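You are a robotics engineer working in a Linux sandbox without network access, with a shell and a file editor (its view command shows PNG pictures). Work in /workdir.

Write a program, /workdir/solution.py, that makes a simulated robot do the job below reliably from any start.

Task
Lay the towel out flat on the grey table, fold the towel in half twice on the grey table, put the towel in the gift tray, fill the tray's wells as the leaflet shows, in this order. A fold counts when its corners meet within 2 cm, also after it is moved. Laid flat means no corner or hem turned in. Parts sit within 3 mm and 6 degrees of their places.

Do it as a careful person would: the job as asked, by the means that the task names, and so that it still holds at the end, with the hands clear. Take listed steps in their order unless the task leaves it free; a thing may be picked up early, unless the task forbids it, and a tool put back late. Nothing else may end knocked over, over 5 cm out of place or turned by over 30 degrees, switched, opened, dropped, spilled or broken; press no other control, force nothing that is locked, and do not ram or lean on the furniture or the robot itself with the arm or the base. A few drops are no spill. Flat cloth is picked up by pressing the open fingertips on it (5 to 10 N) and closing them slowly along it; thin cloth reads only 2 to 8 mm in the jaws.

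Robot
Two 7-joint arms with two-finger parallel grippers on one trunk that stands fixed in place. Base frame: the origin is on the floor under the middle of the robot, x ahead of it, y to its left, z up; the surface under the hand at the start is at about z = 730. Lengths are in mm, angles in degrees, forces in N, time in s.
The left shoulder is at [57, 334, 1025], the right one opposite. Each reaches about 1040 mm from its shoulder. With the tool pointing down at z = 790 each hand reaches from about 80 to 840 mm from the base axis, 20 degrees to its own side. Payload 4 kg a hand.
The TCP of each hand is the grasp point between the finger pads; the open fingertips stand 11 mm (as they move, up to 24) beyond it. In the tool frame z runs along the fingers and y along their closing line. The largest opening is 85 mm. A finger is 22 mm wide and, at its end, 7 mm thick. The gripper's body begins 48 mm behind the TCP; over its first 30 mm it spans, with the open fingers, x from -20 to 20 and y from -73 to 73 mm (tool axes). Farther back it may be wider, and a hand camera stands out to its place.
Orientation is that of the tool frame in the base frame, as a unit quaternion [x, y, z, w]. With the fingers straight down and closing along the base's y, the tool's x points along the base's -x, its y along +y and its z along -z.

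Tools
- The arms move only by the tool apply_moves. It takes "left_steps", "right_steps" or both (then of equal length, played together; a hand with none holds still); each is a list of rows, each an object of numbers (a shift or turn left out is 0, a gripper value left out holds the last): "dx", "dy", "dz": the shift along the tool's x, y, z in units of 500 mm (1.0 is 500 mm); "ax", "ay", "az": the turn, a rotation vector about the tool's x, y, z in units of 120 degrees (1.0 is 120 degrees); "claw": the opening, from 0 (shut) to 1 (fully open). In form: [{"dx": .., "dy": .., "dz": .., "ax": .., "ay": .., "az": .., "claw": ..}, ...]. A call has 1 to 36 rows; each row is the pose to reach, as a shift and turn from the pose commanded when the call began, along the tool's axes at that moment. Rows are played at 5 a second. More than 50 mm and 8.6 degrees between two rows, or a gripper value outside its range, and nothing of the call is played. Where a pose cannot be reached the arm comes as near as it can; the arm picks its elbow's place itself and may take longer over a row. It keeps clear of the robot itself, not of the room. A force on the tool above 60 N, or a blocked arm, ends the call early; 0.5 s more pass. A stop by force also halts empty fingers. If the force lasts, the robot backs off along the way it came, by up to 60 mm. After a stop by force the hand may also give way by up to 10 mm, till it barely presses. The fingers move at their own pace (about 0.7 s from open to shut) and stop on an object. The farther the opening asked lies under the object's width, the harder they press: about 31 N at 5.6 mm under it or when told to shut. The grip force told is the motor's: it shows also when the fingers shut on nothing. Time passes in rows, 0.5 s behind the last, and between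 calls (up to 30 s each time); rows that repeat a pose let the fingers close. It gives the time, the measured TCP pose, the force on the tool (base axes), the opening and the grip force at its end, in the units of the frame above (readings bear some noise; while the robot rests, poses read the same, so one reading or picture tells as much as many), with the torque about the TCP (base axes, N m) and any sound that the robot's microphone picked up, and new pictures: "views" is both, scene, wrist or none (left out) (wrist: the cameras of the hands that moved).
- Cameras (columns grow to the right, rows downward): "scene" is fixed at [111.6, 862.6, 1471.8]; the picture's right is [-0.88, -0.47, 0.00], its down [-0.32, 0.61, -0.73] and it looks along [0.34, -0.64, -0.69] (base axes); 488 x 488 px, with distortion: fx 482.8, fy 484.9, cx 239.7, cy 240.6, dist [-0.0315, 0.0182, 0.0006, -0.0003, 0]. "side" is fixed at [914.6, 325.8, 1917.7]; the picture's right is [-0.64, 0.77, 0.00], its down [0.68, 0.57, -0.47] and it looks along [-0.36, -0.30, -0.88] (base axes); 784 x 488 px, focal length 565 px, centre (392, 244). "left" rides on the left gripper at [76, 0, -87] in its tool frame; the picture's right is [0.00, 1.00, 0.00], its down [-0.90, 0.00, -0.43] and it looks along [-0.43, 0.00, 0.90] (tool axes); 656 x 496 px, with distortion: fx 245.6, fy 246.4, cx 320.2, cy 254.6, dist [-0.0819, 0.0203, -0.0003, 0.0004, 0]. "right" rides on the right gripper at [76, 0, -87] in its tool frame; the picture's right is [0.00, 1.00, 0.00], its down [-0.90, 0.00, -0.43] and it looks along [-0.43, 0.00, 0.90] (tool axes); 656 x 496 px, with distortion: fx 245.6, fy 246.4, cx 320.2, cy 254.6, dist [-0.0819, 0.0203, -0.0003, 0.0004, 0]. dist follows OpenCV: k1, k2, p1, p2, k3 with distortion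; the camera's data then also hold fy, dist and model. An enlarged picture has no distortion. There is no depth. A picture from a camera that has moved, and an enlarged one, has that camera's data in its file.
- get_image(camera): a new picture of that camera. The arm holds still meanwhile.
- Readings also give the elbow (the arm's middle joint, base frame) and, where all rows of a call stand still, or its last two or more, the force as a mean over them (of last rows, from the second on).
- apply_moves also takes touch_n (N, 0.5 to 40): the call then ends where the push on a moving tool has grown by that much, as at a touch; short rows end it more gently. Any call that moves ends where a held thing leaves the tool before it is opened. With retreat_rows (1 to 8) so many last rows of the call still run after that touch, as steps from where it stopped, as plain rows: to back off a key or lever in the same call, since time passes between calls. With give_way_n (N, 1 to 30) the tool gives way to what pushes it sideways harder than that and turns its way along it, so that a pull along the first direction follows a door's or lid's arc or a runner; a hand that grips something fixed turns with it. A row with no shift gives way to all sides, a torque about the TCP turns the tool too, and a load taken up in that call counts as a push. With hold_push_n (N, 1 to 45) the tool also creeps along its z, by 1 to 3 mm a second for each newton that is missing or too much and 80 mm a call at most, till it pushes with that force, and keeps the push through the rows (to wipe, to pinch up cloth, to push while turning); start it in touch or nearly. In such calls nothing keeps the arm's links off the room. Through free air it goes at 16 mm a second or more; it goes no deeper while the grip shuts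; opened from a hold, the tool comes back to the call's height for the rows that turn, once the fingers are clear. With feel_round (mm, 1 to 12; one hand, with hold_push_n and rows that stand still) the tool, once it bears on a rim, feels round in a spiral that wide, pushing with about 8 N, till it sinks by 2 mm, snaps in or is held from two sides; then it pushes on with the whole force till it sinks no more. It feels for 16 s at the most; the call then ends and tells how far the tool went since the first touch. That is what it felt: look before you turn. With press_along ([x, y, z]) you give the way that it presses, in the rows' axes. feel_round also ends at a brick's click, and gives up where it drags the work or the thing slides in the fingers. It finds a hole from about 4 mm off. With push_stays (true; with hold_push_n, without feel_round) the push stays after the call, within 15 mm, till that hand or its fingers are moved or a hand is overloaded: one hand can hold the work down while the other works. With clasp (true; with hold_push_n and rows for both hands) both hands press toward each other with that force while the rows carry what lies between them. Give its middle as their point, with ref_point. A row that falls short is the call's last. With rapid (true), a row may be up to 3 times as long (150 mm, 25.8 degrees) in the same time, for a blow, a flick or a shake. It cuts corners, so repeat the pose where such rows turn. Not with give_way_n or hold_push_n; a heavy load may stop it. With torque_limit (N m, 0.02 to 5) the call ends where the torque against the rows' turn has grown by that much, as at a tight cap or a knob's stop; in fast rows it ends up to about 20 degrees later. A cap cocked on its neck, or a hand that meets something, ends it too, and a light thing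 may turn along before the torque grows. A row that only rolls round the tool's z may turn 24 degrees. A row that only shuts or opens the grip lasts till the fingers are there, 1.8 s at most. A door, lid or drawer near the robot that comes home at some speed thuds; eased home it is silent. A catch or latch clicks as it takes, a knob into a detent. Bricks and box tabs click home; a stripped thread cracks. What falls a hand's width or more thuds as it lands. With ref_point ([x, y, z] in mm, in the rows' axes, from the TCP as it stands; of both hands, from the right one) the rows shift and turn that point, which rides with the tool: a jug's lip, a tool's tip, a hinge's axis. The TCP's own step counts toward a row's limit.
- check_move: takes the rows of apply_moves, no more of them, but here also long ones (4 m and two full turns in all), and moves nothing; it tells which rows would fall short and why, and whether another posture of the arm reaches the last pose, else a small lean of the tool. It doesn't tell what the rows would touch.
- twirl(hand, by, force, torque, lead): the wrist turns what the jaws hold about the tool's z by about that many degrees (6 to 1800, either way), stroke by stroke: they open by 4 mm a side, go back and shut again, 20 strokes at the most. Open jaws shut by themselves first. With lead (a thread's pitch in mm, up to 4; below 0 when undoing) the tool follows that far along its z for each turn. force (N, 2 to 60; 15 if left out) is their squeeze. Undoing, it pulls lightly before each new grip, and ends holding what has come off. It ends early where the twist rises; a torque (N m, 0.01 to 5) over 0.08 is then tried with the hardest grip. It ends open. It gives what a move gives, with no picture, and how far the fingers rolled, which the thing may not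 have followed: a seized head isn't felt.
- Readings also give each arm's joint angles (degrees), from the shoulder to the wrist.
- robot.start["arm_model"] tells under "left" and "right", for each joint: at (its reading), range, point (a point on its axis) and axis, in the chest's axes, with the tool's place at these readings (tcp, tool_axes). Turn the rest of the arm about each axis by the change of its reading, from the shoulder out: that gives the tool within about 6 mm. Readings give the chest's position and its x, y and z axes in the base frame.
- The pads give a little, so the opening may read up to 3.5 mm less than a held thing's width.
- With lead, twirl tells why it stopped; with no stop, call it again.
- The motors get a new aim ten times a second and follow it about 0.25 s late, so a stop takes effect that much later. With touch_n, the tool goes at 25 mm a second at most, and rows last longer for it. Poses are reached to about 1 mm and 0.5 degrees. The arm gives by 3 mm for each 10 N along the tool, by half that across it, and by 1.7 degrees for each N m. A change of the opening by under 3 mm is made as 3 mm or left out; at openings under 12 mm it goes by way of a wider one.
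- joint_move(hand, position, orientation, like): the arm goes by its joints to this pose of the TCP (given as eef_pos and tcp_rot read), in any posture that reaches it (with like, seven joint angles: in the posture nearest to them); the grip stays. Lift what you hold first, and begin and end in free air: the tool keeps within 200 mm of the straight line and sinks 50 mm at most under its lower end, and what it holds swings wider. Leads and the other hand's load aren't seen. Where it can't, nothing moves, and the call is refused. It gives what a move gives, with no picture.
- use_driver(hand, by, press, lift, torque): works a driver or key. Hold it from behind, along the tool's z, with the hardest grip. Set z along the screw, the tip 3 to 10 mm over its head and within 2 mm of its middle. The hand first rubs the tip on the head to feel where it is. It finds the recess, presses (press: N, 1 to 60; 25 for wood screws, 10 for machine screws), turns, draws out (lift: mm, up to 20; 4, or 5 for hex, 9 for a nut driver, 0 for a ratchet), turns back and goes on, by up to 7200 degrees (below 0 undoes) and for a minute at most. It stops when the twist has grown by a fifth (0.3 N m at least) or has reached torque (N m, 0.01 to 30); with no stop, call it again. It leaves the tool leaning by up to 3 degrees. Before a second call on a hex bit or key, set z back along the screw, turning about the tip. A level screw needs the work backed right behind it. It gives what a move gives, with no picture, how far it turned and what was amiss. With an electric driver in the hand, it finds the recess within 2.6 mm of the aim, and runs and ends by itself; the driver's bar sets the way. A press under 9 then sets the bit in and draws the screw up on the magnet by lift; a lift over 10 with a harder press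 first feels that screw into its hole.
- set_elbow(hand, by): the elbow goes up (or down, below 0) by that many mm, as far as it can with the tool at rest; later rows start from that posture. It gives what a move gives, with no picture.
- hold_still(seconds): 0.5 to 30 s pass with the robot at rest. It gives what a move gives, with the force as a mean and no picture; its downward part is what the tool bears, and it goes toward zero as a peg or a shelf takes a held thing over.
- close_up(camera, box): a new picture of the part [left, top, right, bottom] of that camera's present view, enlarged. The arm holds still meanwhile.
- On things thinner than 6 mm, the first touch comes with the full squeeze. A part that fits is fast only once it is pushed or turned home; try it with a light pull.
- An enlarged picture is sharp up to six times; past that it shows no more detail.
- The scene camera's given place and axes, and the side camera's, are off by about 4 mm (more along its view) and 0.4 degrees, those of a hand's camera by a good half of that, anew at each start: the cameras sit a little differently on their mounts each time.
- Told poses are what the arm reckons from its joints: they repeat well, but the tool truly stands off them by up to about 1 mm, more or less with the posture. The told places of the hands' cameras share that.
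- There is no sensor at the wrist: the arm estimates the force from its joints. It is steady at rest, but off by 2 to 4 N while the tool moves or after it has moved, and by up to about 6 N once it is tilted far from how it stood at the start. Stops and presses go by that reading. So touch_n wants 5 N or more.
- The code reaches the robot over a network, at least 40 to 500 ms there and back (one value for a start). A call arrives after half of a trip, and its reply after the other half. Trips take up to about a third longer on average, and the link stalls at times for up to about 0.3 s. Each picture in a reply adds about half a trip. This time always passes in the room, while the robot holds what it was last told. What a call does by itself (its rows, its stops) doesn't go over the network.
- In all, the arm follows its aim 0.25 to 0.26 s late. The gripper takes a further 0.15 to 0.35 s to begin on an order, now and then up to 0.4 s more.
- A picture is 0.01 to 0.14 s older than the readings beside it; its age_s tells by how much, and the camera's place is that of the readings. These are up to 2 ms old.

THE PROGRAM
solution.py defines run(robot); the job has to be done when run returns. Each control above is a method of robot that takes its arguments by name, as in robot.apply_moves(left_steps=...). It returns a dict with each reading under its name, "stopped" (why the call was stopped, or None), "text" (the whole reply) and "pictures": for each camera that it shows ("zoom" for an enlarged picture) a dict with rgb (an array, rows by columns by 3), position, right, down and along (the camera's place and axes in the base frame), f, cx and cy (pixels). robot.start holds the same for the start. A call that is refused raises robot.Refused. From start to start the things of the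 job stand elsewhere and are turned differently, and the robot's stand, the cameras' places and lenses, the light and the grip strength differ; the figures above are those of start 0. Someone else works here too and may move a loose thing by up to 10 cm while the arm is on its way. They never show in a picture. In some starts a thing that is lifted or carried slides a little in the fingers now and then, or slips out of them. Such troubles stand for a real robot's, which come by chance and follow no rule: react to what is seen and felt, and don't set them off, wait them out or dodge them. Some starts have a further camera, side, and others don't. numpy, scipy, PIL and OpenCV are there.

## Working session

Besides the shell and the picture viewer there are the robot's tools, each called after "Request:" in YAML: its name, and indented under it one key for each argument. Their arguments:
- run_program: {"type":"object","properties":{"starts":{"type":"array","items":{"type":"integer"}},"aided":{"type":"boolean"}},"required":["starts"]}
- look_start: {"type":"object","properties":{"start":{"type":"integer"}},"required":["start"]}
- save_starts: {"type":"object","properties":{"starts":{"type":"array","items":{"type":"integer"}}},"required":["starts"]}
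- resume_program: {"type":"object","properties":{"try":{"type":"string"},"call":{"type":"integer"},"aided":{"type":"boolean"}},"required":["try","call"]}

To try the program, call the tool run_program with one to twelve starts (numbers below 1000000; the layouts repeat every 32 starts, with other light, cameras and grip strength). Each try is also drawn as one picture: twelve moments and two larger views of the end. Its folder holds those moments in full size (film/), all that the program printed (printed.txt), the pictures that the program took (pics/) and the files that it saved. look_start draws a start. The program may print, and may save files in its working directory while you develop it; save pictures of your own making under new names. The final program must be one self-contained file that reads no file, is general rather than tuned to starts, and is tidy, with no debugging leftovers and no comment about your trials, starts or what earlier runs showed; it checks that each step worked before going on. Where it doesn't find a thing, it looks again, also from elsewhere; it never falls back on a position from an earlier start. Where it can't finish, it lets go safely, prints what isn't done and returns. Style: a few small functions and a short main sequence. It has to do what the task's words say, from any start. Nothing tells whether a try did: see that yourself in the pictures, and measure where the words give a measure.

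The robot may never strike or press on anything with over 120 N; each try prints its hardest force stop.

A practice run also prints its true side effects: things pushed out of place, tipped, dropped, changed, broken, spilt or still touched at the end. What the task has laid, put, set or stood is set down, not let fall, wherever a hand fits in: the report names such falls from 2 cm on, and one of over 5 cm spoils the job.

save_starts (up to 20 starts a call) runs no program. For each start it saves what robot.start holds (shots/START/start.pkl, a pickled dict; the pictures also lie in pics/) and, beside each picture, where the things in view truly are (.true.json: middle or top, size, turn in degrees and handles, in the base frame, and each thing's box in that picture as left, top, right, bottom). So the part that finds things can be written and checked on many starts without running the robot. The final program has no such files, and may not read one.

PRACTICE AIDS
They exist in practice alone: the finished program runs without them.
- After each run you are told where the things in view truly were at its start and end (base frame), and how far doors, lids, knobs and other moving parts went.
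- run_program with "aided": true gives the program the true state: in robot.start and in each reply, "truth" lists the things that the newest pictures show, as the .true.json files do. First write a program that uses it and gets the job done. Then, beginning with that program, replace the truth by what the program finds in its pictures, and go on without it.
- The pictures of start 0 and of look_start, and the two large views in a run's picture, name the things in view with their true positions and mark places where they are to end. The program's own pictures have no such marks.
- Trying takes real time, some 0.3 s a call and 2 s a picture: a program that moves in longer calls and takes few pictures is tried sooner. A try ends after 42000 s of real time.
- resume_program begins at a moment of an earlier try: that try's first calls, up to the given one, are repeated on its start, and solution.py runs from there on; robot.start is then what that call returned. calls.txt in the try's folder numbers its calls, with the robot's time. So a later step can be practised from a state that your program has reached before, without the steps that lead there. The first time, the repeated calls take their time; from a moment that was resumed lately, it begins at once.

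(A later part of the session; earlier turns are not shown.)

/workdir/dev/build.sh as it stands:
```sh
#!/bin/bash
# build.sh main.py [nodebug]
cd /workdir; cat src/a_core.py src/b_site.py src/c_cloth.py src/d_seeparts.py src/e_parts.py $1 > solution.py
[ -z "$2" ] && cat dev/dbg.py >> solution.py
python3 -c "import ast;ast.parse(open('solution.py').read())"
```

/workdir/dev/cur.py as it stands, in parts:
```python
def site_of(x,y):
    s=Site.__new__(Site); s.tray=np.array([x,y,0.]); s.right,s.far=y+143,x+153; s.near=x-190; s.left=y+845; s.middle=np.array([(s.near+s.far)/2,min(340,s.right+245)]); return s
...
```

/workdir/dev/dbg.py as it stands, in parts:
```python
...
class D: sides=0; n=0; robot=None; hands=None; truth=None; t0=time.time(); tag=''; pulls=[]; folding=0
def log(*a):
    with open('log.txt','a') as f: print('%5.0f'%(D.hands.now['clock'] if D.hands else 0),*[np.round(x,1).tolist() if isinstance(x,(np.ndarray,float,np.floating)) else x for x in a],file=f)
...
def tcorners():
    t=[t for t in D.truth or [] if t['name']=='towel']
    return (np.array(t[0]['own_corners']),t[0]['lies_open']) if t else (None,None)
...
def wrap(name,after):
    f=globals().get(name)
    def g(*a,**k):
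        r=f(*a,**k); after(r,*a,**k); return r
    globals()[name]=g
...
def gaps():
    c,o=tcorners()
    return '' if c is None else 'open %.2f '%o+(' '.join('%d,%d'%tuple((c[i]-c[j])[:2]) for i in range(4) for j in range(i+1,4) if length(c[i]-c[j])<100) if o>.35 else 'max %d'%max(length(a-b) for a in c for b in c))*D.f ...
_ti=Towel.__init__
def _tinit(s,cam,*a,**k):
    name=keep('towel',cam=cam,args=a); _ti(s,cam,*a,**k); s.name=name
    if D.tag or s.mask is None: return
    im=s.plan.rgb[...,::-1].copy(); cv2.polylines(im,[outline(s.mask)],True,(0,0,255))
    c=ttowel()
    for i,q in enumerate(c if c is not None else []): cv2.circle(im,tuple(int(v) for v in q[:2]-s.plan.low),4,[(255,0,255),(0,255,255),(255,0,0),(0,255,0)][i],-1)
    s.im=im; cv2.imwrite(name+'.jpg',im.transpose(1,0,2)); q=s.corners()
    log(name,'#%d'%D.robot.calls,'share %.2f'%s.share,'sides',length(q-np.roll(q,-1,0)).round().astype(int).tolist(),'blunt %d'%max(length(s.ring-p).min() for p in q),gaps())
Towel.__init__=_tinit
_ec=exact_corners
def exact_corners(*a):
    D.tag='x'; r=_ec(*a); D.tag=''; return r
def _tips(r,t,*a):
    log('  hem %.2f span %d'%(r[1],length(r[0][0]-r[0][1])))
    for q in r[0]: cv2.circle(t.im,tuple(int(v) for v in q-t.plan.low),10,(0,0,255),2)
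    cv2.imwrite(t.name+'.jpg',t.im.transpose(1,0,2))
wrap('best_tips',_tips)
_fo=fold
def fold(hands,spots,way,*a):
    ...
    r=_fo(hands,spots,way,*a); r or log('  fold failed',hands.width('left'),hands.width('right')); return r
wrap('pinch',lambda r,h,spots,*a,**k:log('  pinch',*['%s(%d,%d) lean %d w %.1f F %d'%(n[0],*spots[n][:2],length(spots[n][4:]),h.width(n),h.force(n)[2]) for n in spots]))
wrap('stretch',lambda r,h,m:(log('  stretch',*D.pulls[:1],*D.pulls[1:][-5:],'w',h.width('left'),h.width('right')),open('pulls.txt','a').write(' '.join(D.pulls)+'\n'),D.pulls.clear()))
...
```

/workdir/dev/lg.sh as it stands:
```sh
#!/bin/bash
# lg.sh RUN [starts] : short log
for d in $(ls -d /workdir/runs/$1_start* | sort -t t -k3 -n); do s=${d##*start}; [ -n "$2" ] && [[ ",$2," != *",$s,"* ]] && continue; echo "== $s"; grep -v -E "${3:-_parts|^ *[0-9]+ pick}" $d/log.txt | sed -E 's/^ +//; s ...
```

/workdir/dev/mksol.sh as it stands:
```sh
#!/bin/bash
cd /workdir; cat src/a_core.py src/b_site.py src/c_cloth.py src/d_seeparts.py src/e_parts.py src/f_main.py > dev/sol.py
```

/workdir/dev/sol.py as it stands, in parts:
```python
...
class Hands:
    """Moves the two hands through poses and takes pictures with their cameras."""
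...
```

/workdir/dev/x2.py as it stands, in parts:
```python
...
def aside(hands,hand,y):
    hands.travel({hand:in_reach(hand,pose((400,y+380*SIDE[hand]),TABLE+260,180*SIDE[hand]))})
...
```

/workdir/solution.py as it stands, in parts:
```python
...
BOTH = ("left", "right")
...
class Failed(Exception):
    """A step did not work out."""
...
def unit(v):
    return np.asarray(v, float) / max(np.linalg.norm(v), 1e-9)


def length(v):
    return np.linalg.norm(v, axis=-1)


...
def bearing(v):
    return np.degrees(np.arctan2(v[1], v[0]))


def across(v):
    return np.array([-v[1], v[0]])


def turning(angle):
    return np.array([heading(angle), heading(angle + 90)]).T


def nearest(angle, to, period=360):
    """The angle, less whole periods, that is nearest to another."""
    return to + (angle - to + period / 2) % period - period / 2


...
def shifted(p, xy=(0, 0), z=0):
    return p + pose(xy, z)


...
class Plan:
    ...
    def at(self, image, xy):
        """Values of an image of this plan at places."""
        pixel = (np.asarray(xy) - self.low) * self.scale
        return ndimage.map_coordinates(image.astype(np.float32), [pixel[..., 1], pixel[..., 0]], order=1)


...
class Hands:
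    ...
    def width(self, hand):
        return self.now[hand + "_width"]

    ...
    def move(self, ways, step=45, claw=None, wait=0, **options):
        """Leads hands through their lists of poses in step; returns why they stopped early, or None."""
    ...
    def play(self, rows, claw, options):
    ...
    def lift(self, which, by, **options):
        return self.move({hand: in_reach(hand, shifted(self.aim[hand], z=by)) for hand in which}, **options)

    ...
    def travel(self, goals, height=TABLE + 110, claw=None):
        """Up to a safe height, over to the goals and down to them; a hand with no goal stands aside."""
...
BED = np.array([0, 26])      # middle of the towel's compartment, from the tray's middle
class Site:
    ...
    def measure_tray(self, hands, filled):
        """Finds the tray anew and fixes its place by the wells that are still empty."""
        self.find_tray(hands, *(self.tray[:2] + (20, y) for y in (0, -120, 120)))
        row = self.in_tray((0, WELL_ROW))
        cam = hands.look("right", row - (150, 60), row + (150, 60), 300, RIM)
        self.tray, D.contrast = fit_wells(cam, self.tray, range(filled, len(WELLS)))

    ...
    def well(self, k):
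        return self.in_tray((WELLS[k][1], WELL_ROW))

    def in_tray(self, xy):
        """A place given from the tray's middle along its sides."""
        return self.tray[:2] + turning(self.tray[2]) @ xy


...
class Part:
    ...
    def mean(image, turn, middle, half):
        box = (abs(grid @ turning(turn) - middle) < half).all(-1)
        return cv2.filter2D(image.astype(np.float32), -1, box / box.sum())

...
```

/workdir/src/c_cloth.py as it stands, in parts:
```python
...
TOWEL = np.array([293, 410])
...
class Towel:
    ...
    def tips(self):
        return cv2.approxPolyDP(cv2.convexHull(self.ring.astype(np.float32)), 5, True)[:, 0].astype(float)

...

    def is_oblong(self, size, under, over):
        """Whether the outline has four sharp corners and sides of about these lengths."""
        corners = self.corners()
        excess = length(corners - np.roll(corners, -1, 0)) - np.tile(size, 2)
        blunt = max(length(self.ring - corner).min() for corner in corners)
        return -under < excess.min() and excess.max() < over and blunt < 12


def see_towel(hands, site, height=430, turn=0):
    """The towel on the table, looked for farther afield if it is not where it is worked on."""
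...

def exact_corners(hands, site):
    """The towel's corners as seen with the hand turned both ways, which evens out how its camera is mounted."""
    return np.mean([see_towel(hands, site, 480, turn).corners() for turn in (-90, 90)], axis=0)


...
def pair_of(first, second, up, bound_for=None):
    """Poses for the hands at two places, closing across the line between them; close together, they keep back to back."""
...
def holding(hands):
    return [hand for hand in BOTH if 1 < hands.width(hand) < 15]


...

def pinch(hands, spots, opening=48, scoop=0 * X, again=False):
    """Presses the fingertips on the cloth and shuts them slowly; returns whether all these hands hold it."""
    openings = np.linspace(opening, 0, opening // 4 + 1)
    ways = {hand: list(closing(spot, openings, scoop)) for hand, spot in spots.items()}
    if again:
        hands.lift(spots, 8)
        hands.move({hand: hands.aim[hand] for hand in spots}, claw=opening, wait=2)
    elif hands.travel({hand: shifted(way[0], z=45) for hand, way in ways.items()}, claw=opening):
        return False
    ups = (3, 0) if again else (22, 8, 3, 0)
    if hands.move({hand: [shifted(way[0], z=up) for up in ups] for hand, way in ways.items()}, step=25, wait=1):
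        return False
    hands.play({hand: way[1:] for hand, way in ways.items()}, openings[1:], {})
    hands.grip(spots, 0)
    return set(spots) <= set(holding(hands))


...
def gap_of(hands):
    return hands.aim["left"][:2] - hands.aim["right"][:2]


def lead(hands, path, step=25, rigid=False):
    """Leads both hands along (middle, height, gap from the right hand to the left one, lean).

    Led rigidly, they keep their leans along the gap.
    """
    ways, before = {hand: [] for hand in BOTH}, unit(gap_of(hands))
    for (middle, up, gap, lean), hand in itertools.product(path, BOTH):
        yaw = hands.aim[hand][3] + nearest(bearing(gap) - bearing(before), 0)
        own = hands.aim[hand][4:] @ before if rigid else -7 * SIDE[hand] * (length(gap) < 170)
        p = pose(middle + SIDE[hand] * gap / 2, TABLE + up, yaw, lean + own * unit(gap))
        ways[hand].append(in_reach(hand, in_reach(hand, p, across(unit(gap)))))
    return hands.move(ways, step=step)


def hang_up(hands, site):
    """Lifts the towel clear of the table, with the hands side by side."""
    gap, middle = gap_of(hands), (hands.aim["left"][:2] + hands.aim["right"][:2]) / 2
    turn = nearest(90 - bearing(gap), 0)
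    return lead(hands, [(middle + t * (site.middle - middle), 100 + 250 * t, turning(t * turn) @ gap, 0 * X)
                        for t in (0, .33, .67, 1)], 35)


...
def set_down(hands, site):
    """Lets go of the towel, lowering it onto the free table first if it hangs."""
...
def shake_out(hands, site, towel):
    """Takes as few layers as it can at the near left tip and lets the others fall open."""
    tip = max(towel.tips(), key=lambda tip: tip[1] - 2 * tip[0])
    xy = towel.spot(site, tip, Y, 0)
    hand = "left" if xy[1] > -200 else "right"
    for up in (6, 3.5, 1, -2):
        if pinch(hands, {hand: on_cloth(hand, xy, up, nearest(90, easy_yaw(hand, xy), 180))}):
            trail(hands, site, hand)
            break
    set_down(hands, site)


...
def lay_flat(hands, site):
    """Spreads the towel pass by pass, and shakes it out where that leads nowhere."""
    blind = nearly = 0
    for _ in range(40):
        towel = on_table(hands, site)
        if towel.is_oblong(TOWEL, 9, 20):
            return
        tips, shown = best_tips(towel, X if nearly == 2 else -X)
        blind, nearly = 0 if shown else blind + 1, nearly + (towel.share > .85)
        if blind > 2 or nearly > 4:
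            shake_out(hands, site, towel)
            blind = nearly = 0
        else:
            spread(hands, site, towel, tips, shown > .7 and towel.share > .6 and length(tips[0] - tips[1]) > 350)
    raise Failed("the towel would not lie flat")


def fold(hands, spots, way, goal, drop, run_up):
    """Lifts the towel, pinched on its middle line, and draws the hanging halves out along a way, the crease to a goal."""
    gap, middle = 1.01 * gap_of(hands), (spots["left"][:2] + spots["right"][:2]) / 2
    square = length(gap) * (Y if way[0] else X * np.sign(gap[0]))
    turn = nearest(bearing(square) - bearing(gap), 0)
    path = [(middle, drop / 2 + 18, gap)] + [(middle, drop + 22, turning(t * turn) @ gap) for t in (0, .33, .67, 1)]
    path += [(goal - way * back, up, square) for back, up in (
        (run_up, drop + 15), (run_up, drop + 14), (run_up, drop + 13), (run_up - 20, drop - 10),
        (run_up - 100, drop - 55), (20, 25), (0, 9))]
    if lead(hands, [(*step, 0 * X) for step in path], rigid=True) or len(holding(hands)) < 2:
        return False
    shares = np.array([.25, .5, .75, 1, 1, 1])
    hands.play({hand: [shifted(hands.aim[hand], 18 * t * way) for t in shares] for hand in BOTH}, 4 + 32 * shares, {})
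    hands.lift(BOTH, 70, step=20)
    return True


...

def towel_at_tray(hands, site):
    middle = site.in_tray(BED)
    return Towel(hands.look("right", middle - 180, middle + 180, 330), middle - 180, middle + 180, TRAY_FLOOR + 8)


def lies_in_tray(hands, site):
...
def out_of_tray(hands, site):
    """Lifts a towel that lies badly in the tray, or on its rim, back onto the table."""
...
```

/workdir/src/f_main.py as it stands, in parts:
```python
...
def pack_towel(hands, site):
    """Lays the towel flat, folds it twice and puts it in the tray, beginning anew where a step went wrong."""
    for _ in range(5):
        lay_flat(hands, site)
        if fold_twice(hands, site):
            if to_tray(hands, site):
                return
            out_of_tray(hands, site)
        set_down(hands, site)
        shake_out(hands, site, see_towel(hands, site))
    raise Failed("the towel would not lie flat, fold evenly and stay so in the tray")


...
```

```bash
cd /workdir; cp -r src dev/src_before_C; python3 - <<'E'
import re
s=open('src/c_cloth.py').read()
def rep(a,b,n=1):
    global s
    assert s.count(a)>=1,a
    s=s.replace(a,b)
rep('''        return -under < excess.min() and excess.max() < over and blunt < 12
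''','''        return -under < excess.min() and excess.max() < over and blunt < sharp

    def overhangs(self):
        """How far a folded towel stands out past its top layer's first pale band, on the right and on the left."""
        right, left = self.corners()[[0, 3]]
        inward, pale, found = np.outer(np.arange(-4, 42), across(unit(right - left))), self.mask & ~self.teal, []
        for end, other in ((right, left), (left, right)):
            along = end + np.outer(np.arange(-12, 38, .5), unit(other - end))
            bands = ndimage.uniform_filter1d(self.plan.at(pale, along[:, None] + inward), 5, axis=1)
            first = np.argmax(bands[64:].mean(0) - .004 * np.arange(len(inward)))
            found.append((bands[:, first] < .5).sum() / 2 - 12)
        return np.array(found)

    def skew(self):
        """How far left of the lower layer the top one ends, when the towel is folded once."""
        seen = self.overhangs() @ (1, -1)
        return (seen + np.sign(seen) * max(0, length(np.subtract(*self.corners()[[0, 3]])) - TOWEL[0] - 2)) / 2
''')
rep('def is_oblong(self, size, under, over):','def is_oblong(self, size, under, over, sharp=12):')
rep('''def exact_corners(hands, site):
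    """The towel's corners as seen with the hand turned both ways, which evens out how its camera is mounted."""
    return np.mean([see_towel(hands, site, 480, turn).corners() for turn in (-90, 90)], axis=0)
''','''def two_views(hands, site):
    """The towel as seen with the hand turned both ways, which evens out how its camera is mounted."""
    return [see_towel(hands, site, 480, turn) for turn in (-90, 90)]
''')
rep('''def pinch(hands, spots, opening=48, scoop=0 * X, again=False):''','''def pinch(hands, spots, opening=48, scoop=0 * X):''')
rep('''    if again:
        hands.lift(spots, 8)
        hands.move({hand: hands.aim[hand] for hand in spots}, claw=opening, wait=2)
    elif hands.travel({hand: shifted(way[0], z=45) for hand, way in ways.items()}, claw=opening):
        return False
    ups = (3, 0) if again else (22, 8, 3, 0)
    if hands.move({hand: [shifted(way[0], z=up) for up in ups] for hand, way in ways.items()}, step=25, wait=1):
        return False
''','''    if hands.travel({hand: shifted(way[0], z=45) for hand, way in ways.items()}, claw=opening):
        return False
    if hands.move({hand: [shifted(way[0], z=up) for up in (22, 8, 3, 0)] for hand, way in ways.items()}, step=25, wait=2):
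        return False
''')
rep('''def lead(hands, path, step=25, rigid=False):''','''def middle_of(hands):
    return (hands.aim["left"][:2] + hands.aim["right"][:2]) / 2


def lead(hands, path, step=25, rigid=False, wait=0):''')
rep("return hands.move(ways, step=step)\n","return hands.move(ways, step=step, wait=wait)\n")
rep('''    gap, middle = gap_of(hands), (hands.aim["left"][:2] + hands.aim["right"][:2]) / 2
    turn = nearest(90 - bearing(gap), 0)''','''    gap, middle = gap_of(hands), middle_of(hands)
    turn = nearest(90 - bearing(gap), 0)''')
rep("for up in (6, 3.5, 1, -2):","for up in (11, 8.5, 6, 3.5, 1, -2):")
rep("if towel.is_oblong(TOWEL, 9, 20):","if towel.is_oblong(TOWEL, 9, 20, sharp=9):")
rep("shown > .7 and towel.share > .6 and length(tips[0] - tips[1]) > 350","shown >= .6 and towel.share > .55 and length(tips[0] - tips[1]) > 340")
a=s.index('def fold(hands'); b=s.index('def towel_at_tray')
s=s[:a]+'''def draw_out(hands, way, goal, hang, path, step=18):
    """Lifts the pinched towel till it hangs, and draws it out along a way, the crease to a goal.

    The path gives distances before the goal, with heights. Returns whether both hands still hold the towel.
    """
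    gap, middle = 1.01 * gap_of(hands), middle_of(hands)
    square = length(gap) * across(way) * np.sign(across(way) @ (unit(gap) + Y / 2))
    turn = nearest(bearing(square) - bearing(gap), 0)
    rising = [(middle, hang / 2, gap, 0 * X)]
    rising += [(middle, hang, turning(t * turn) @ gap, 0 * X) for t in (0, .33, .67, 1)]
    landing = [(goal - way * back, up, square, 0 * X) for back, up in path]
    stopped = lead(hands, rising + landing[:1], rigid=True, wait=10) or lead(hands, landing[1:], step, rigid=True)
    return not stopped and len(holding(hands)) == 2


def slip_off(hands, by):
    """Opens the fingers while the hands move on, so that they do not push the crease back."""
    shares = np.array([.25, .5, .75, 1, 1, 1])
    hands.play({hand: [shifted(hands.aim[hand], t * by) for t in shares] for hand in BOTH}, 4 + 2 * length(by) * shares, {})
    hands.lift(BOTH, 70, step=20)


def middle_line(views, aside=0):
    """Two places just inside the near and the far hem, halfway along them; the near one may be set aside."""
    corners = np.mean([towel.corners() for towel in views], axis=0)
    ends = (corners[[0, 1]] + corners[[3, 2]]) / 2
    along = unit(ends[1] - ends[0])
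    return ends[0] + 14 * along + aside * across(along), ends[1] - 14 * along


def first_fold(hands, site):
    """Halves the towel's length; its ends go down past the table's edge first, so that they cannot turn in."""
    goal = np.array([site.far - 65, site.right + 190])
    edge = goal[0] - site.near
    if not pinch(hands, pair_of(*middle_line(two_views(hands, site)), -.5)) or max(map(hands.width, BOTH)) > 6:
        return False
    if not draw_out(hands, X, goal, 227, ((edge + 25, 217), (edge + 25, 155), (edge - 60, 145), (20, 25), (0, 9))):
        return False
    slip_off(hands, 18 * X)
    return True


def second_fold(hands, site, views):
    """Halves the towel's width; returns the way that the new crease faces, or None.

    The outer layer comes out short on the side where the lower layer stands out. Drawing the towel out shortens
    the half that lies below, so that side is laid on top.
    """
    skew = np.mean([towel.skew() for towel in views])
    way = Y * np.copysign(1, skew)
    goal = np.array([site.near + 150, site.right + 205]) + 110 * way
    if not pinch(hands, pair_of(*middle_line(views, -skew / 2 - way[1]), 0), 84):
        return None
    if not draw_out(hands, way, goal, 137, ((270, 122), (170, 90), (60, 60), (20, 25), (0, 9))):
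        return None
    slip_off(hands, 30 * way)
    return way


def to_tray(hands, site, way):
    """Scoops up the last crease, which faces this way, lifts the towel over the rim and draws it out in the tray."""
    site.measure_tray(hands, 0)
    near, far = see_towel(hands, site).corners()[[3, 2] if way[1] > 0 else [0, 1]]
    along, goal = unit(far - near), site.in_tray(BED - 15 * X + 25 * way)
    inward = -way[1] * across(along)
    if pinch(hands, pair_of(near + 16 * along + 56 * inward, far - 14 * along + 56 * inward, .5, goal), 68, inward):
        path = ((130, 150), (115, 105), (60, 60), (15, 30), (0, 19))
        if draw_out(hands, turning(site.tray[2]) @ way, goal, 160, path, 15):
            hands.move({hand: hands.aim[hand] for hand in BOTH}, claw=70, wait=2)
            hands.lift(BOTH, 90, step=20)
    set_down(hands, site)
    return lies_in_tray(hands, site)


def fold_and_pack(hands, site):
    """Folds the flat towel twice and puts it in the tray; returns whether every step came out well."""
    if not first_fold(hands, site):
        return False
    views = two_views(hands, site)
    way = second_fold(hands, site, views) if views[0].is_oblong(TOWEL[::-1] / (2, 1), 9, 18) else None
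    if way is None or not see_towel(hands, site).is_oblong(TOWEL[::-1] / 2, 12, 20):
        return False
    if to_tray(hands, site, way):
        return True
    out_of_tray(hands, site)
    return False


'''+s[b:]
open('src/c_cloth.py','w').write(s)
m=open('src/f_main.py').read()
a=m.index('    for _ in range(5):'); b=m.index('    raise Failed("the towel would not')
m=m[:a]+'''    for _ in range(8):
        lay_flat(hands, site)
        if fold_and_pack(hands, site):
            return
        set_down(hands, site)
'''+m[b:]
open('src/f_main.py','w').write(m)
s=open('src/c_cloth.py').read()
rep("        if blind > 2 or nearly > 4:","        if blind > 2 or nearly > 4 or towel.is_oblong(TOWEL[::-1] / 2, 25, 35, sharp=20):")
open('src/c_cloth.py','w').write(s)

d=open('dev/dbg.py').read()
a=d.index('_ec=exact_corners'); b=d.index('def _tips')
d=d[:a]+'''_ec=two_views
def two_views(*a):
    D.tag='x'; r=_ec(*a); D.tag=''; D.folding=1; q=np.mean([t.corners() for t in r],0); c,o=tcorners()
    log('views #%d'%D.robot.calls,length(q-np.roll(q,-1,0)).round().astype(int).tolist(),gaps(),*(['skew',np.array([t.skew() for t in r]),'true %.1f'%true_skew()] if r[0].share<.7 else [])); return r
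def true_skew():
    c,_=tcorners()
    if c is None: return 0
    top,low=(c[[0,3]],c[[1,2]]) if c[[0,3],2].mean()>c[[1,2],2].mean() else (c[[1,2]],c[[0,3]])
    return (top-low)[:,1].mean()
'''+d[b:]
a=d.index('_fo=fold'); b=d.index("wrap('pinch'")
d=d[:a]+'''def quad(way=None):
    c,o=tcorners()
    if c is None: return ''
    c=c[np.argsort(-c[:,2])]; return ' '.join('%d,%d'%tuple(v) for v in (c-c.mean(0))[:,:2].round())+' max %d'%max(length(a-b) for a in c for b in c)
wrap('draw_out',lambda r,h,way,*a:log('  drawn',way,r,h.width('left'),h.width('right')) if not r or abs(way[1])>.5 else 0)
'''+d[b:]
d=d.replace("else 'max %d'%max(length(a-b) for a in c for b in c))*D.folding","else quad())*D.folding")
d=d.replace("'blunt %d'%max(length(s.ring-p).min() for p in q),gaps())","'blunt %d'%max(length(s.ring-p).min() for p in q),gaps(),*(['over',s.overhangs()] if D.folding and s.share<.33 else []))")
open('dev/dbg.py','w').write(d)
E
dev/build.sh src/f_main.py && python3 -c "
import solution" && grep -n "gaps()" dev/dbg.py | cut -c1-120
```

```text
50:def gaps():
61:    log(name,'#%d'%D.robot.calls,'share %.2f'%s.share,'sides',length(q-np.roll(q,-1,0)).round().astype(int).tolist(),
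66:    log('views #%d'%D.robot.calls,length(q-np.roll(q,-1,0)).round().astype(int).tolist(),gaps(),*(['skew',np.array([t
```

```bash
cd /workdir; sed -i 's/BED - 15 \* X + 25 \* way/BED - 15 * X + 32 * way/' src/c_cloth.py; cat > dev/w1.py <<'E'
def run(robot):
    h=Hands(robot); site=site_of(*SITE); D.folding=1
    log('result',fold_and_pack(h,site))
SITE=(425,-375)
E
(cat dev/yh.py dev/w1.py) > dev/cur.py; dev/build.sh dev/cur.py
```

```text
(no output)
```

Request:
resume_program:
  try: "050_start6"
  call: 89
  aided: true

```text
start 6: the program ran to its end; ended at 359 s after 50 calls; force stops 0; side effects: none; picture: runs/083_start6/film.png
truly, at the start (base frame, mm): towel middle [497.0, -68.0, 756.0], its own corners [[511.0, 44.0, 731.0], [452.0, -47.0, 731.0], [393.0, -111.0, 743.0], [596.0, -40.0, 731.0]], 21% lying open; grey table top [565.0, -45.0, 730.0], turned -90.0 degrees; gift tray top [425.0, -349.0, 735.0], turned -90.0 degrees; cedar block middle [326.0, 319.0, 752.0], turned -8.0 degrees; cedar block middle [380.0, 304.0, 752.0], turned 8.0 degrees; soap bar middle [298.0, 372.0, 752.0], turned 112.0 degrees; teal mending spool middle [658.0, 248.0, 753.0], turned 84.0 degrees; yellow mending spool middle [512.0, 356.0, 753.0], turned -8.0 degrees; cream mending spool middle [717.0, 111.0, 753.0], turned 107.0 degrees; gift tray leaflet middle [734.0, -264.0, 863.0], turned -79.0 degrees; gift tray middle [425.0, -375.0, 745.0], turned -90.0 degrees
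truly, at the end (base frame, mm): towel middle [410.0, -343.0, 741.0], its own corners [[311.0, -413.0, 736.0], [319.0, -418.0, 736.0], [314.0, -420.0, 737.0], [312.0, -404.0, 747.0]], 25% lying open; grey table top [565.0, -45.0, 730.0], turned -90.0 degrees; gift tray top [425.0, -349.0, 735.0], turned -90.0 degrees; cedar block middle [391.0, 387.0, 752.0], turned 3.0 degrees; cedar block middle [570.0, 417.0, 752.0], turned 23.0 degrees; soap bar middle [298.0, 372.0, 752.0], turned 112.0 degrees; teal mending spool middle [658.0, 248.0, 753.0], turned 84.0 degrees; yellow mending spool middle [512.0, 356.0, 753.0], turned -8.0 degrees; cream mending spool middle [717.0, 111.0, 753.0], turned 107.0 degrees; gift tray middle [425.0, -375.0, 745.0], turned -90.0 degrees; stretcher middle [480.0, -632.0, 747.0], turned 0.0 degrees; gift tray leaflet middle [734.0, -264.0, 863.0], turned -79.0 degrees; hand wheel middle [300.0, -660.0, 761.0], turned 90.0 degrees; loom beam middle [474.0, -690.0, 743.0], turned -90.0 degrees
```

```bash
cd /workdir; dev/lg.sh 083
```

```text
== 6
215 views #5 [296,408,296,419] open 0.99 
228 pinch l(548,19) w 2.9 r(280,15) w 2.9
260 views #18 [209,299,204,305] open 0.51 -2,7 3,-11 skew [10.3,9.6] true 9.0
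281 pinch l(339,-55) w 8.8 r(518,-50) w 7.9
292 drawn [0.0,1.0] True 8.5 7.6
302 s05 0.27 [210,142,214,158] blunt 5 open 0.26 1,8 -4,4 3,-3 1,-8 max 19 over [13.5,0.0]
308 tray [425.9,-374.4,0.0] match 1.57 contrast 1.00
311 s06 0.27 [210,143,213,158] blunt 4 open 0.26 1,8 -4,4 3,-3 1,-8 max 19 over [12.5,0.5]
328 pinch l(289,70) w 7.2 r(472,70) w 4.9
342 drawn [-0.0,1.0] True 5.9 4.9
358 s07 0.27 [210,149,212,138] blunt 7 open 0.25 -2,10 0,-6 5,-4 -3,1 max 19 over [12.0,2.0]
358 in tray True [[142.1,200.0],[110.0,75.0]]
358 result True
358 END real 835
```

```bash
cd /workdir; cat > dev/mkt.sh <<'E'
#!/bin/bash
# towel-only build
cd /workdir; sed 's/, "filling the wells": fill_wells//; s/range(8)/range(3)/' src/f_main.py > dev/cur.py; dev/build.sh dev/cur.py
E
chmod +x dev/mkt.sh; dev/mkt.sh
```

```text
(no output)
```

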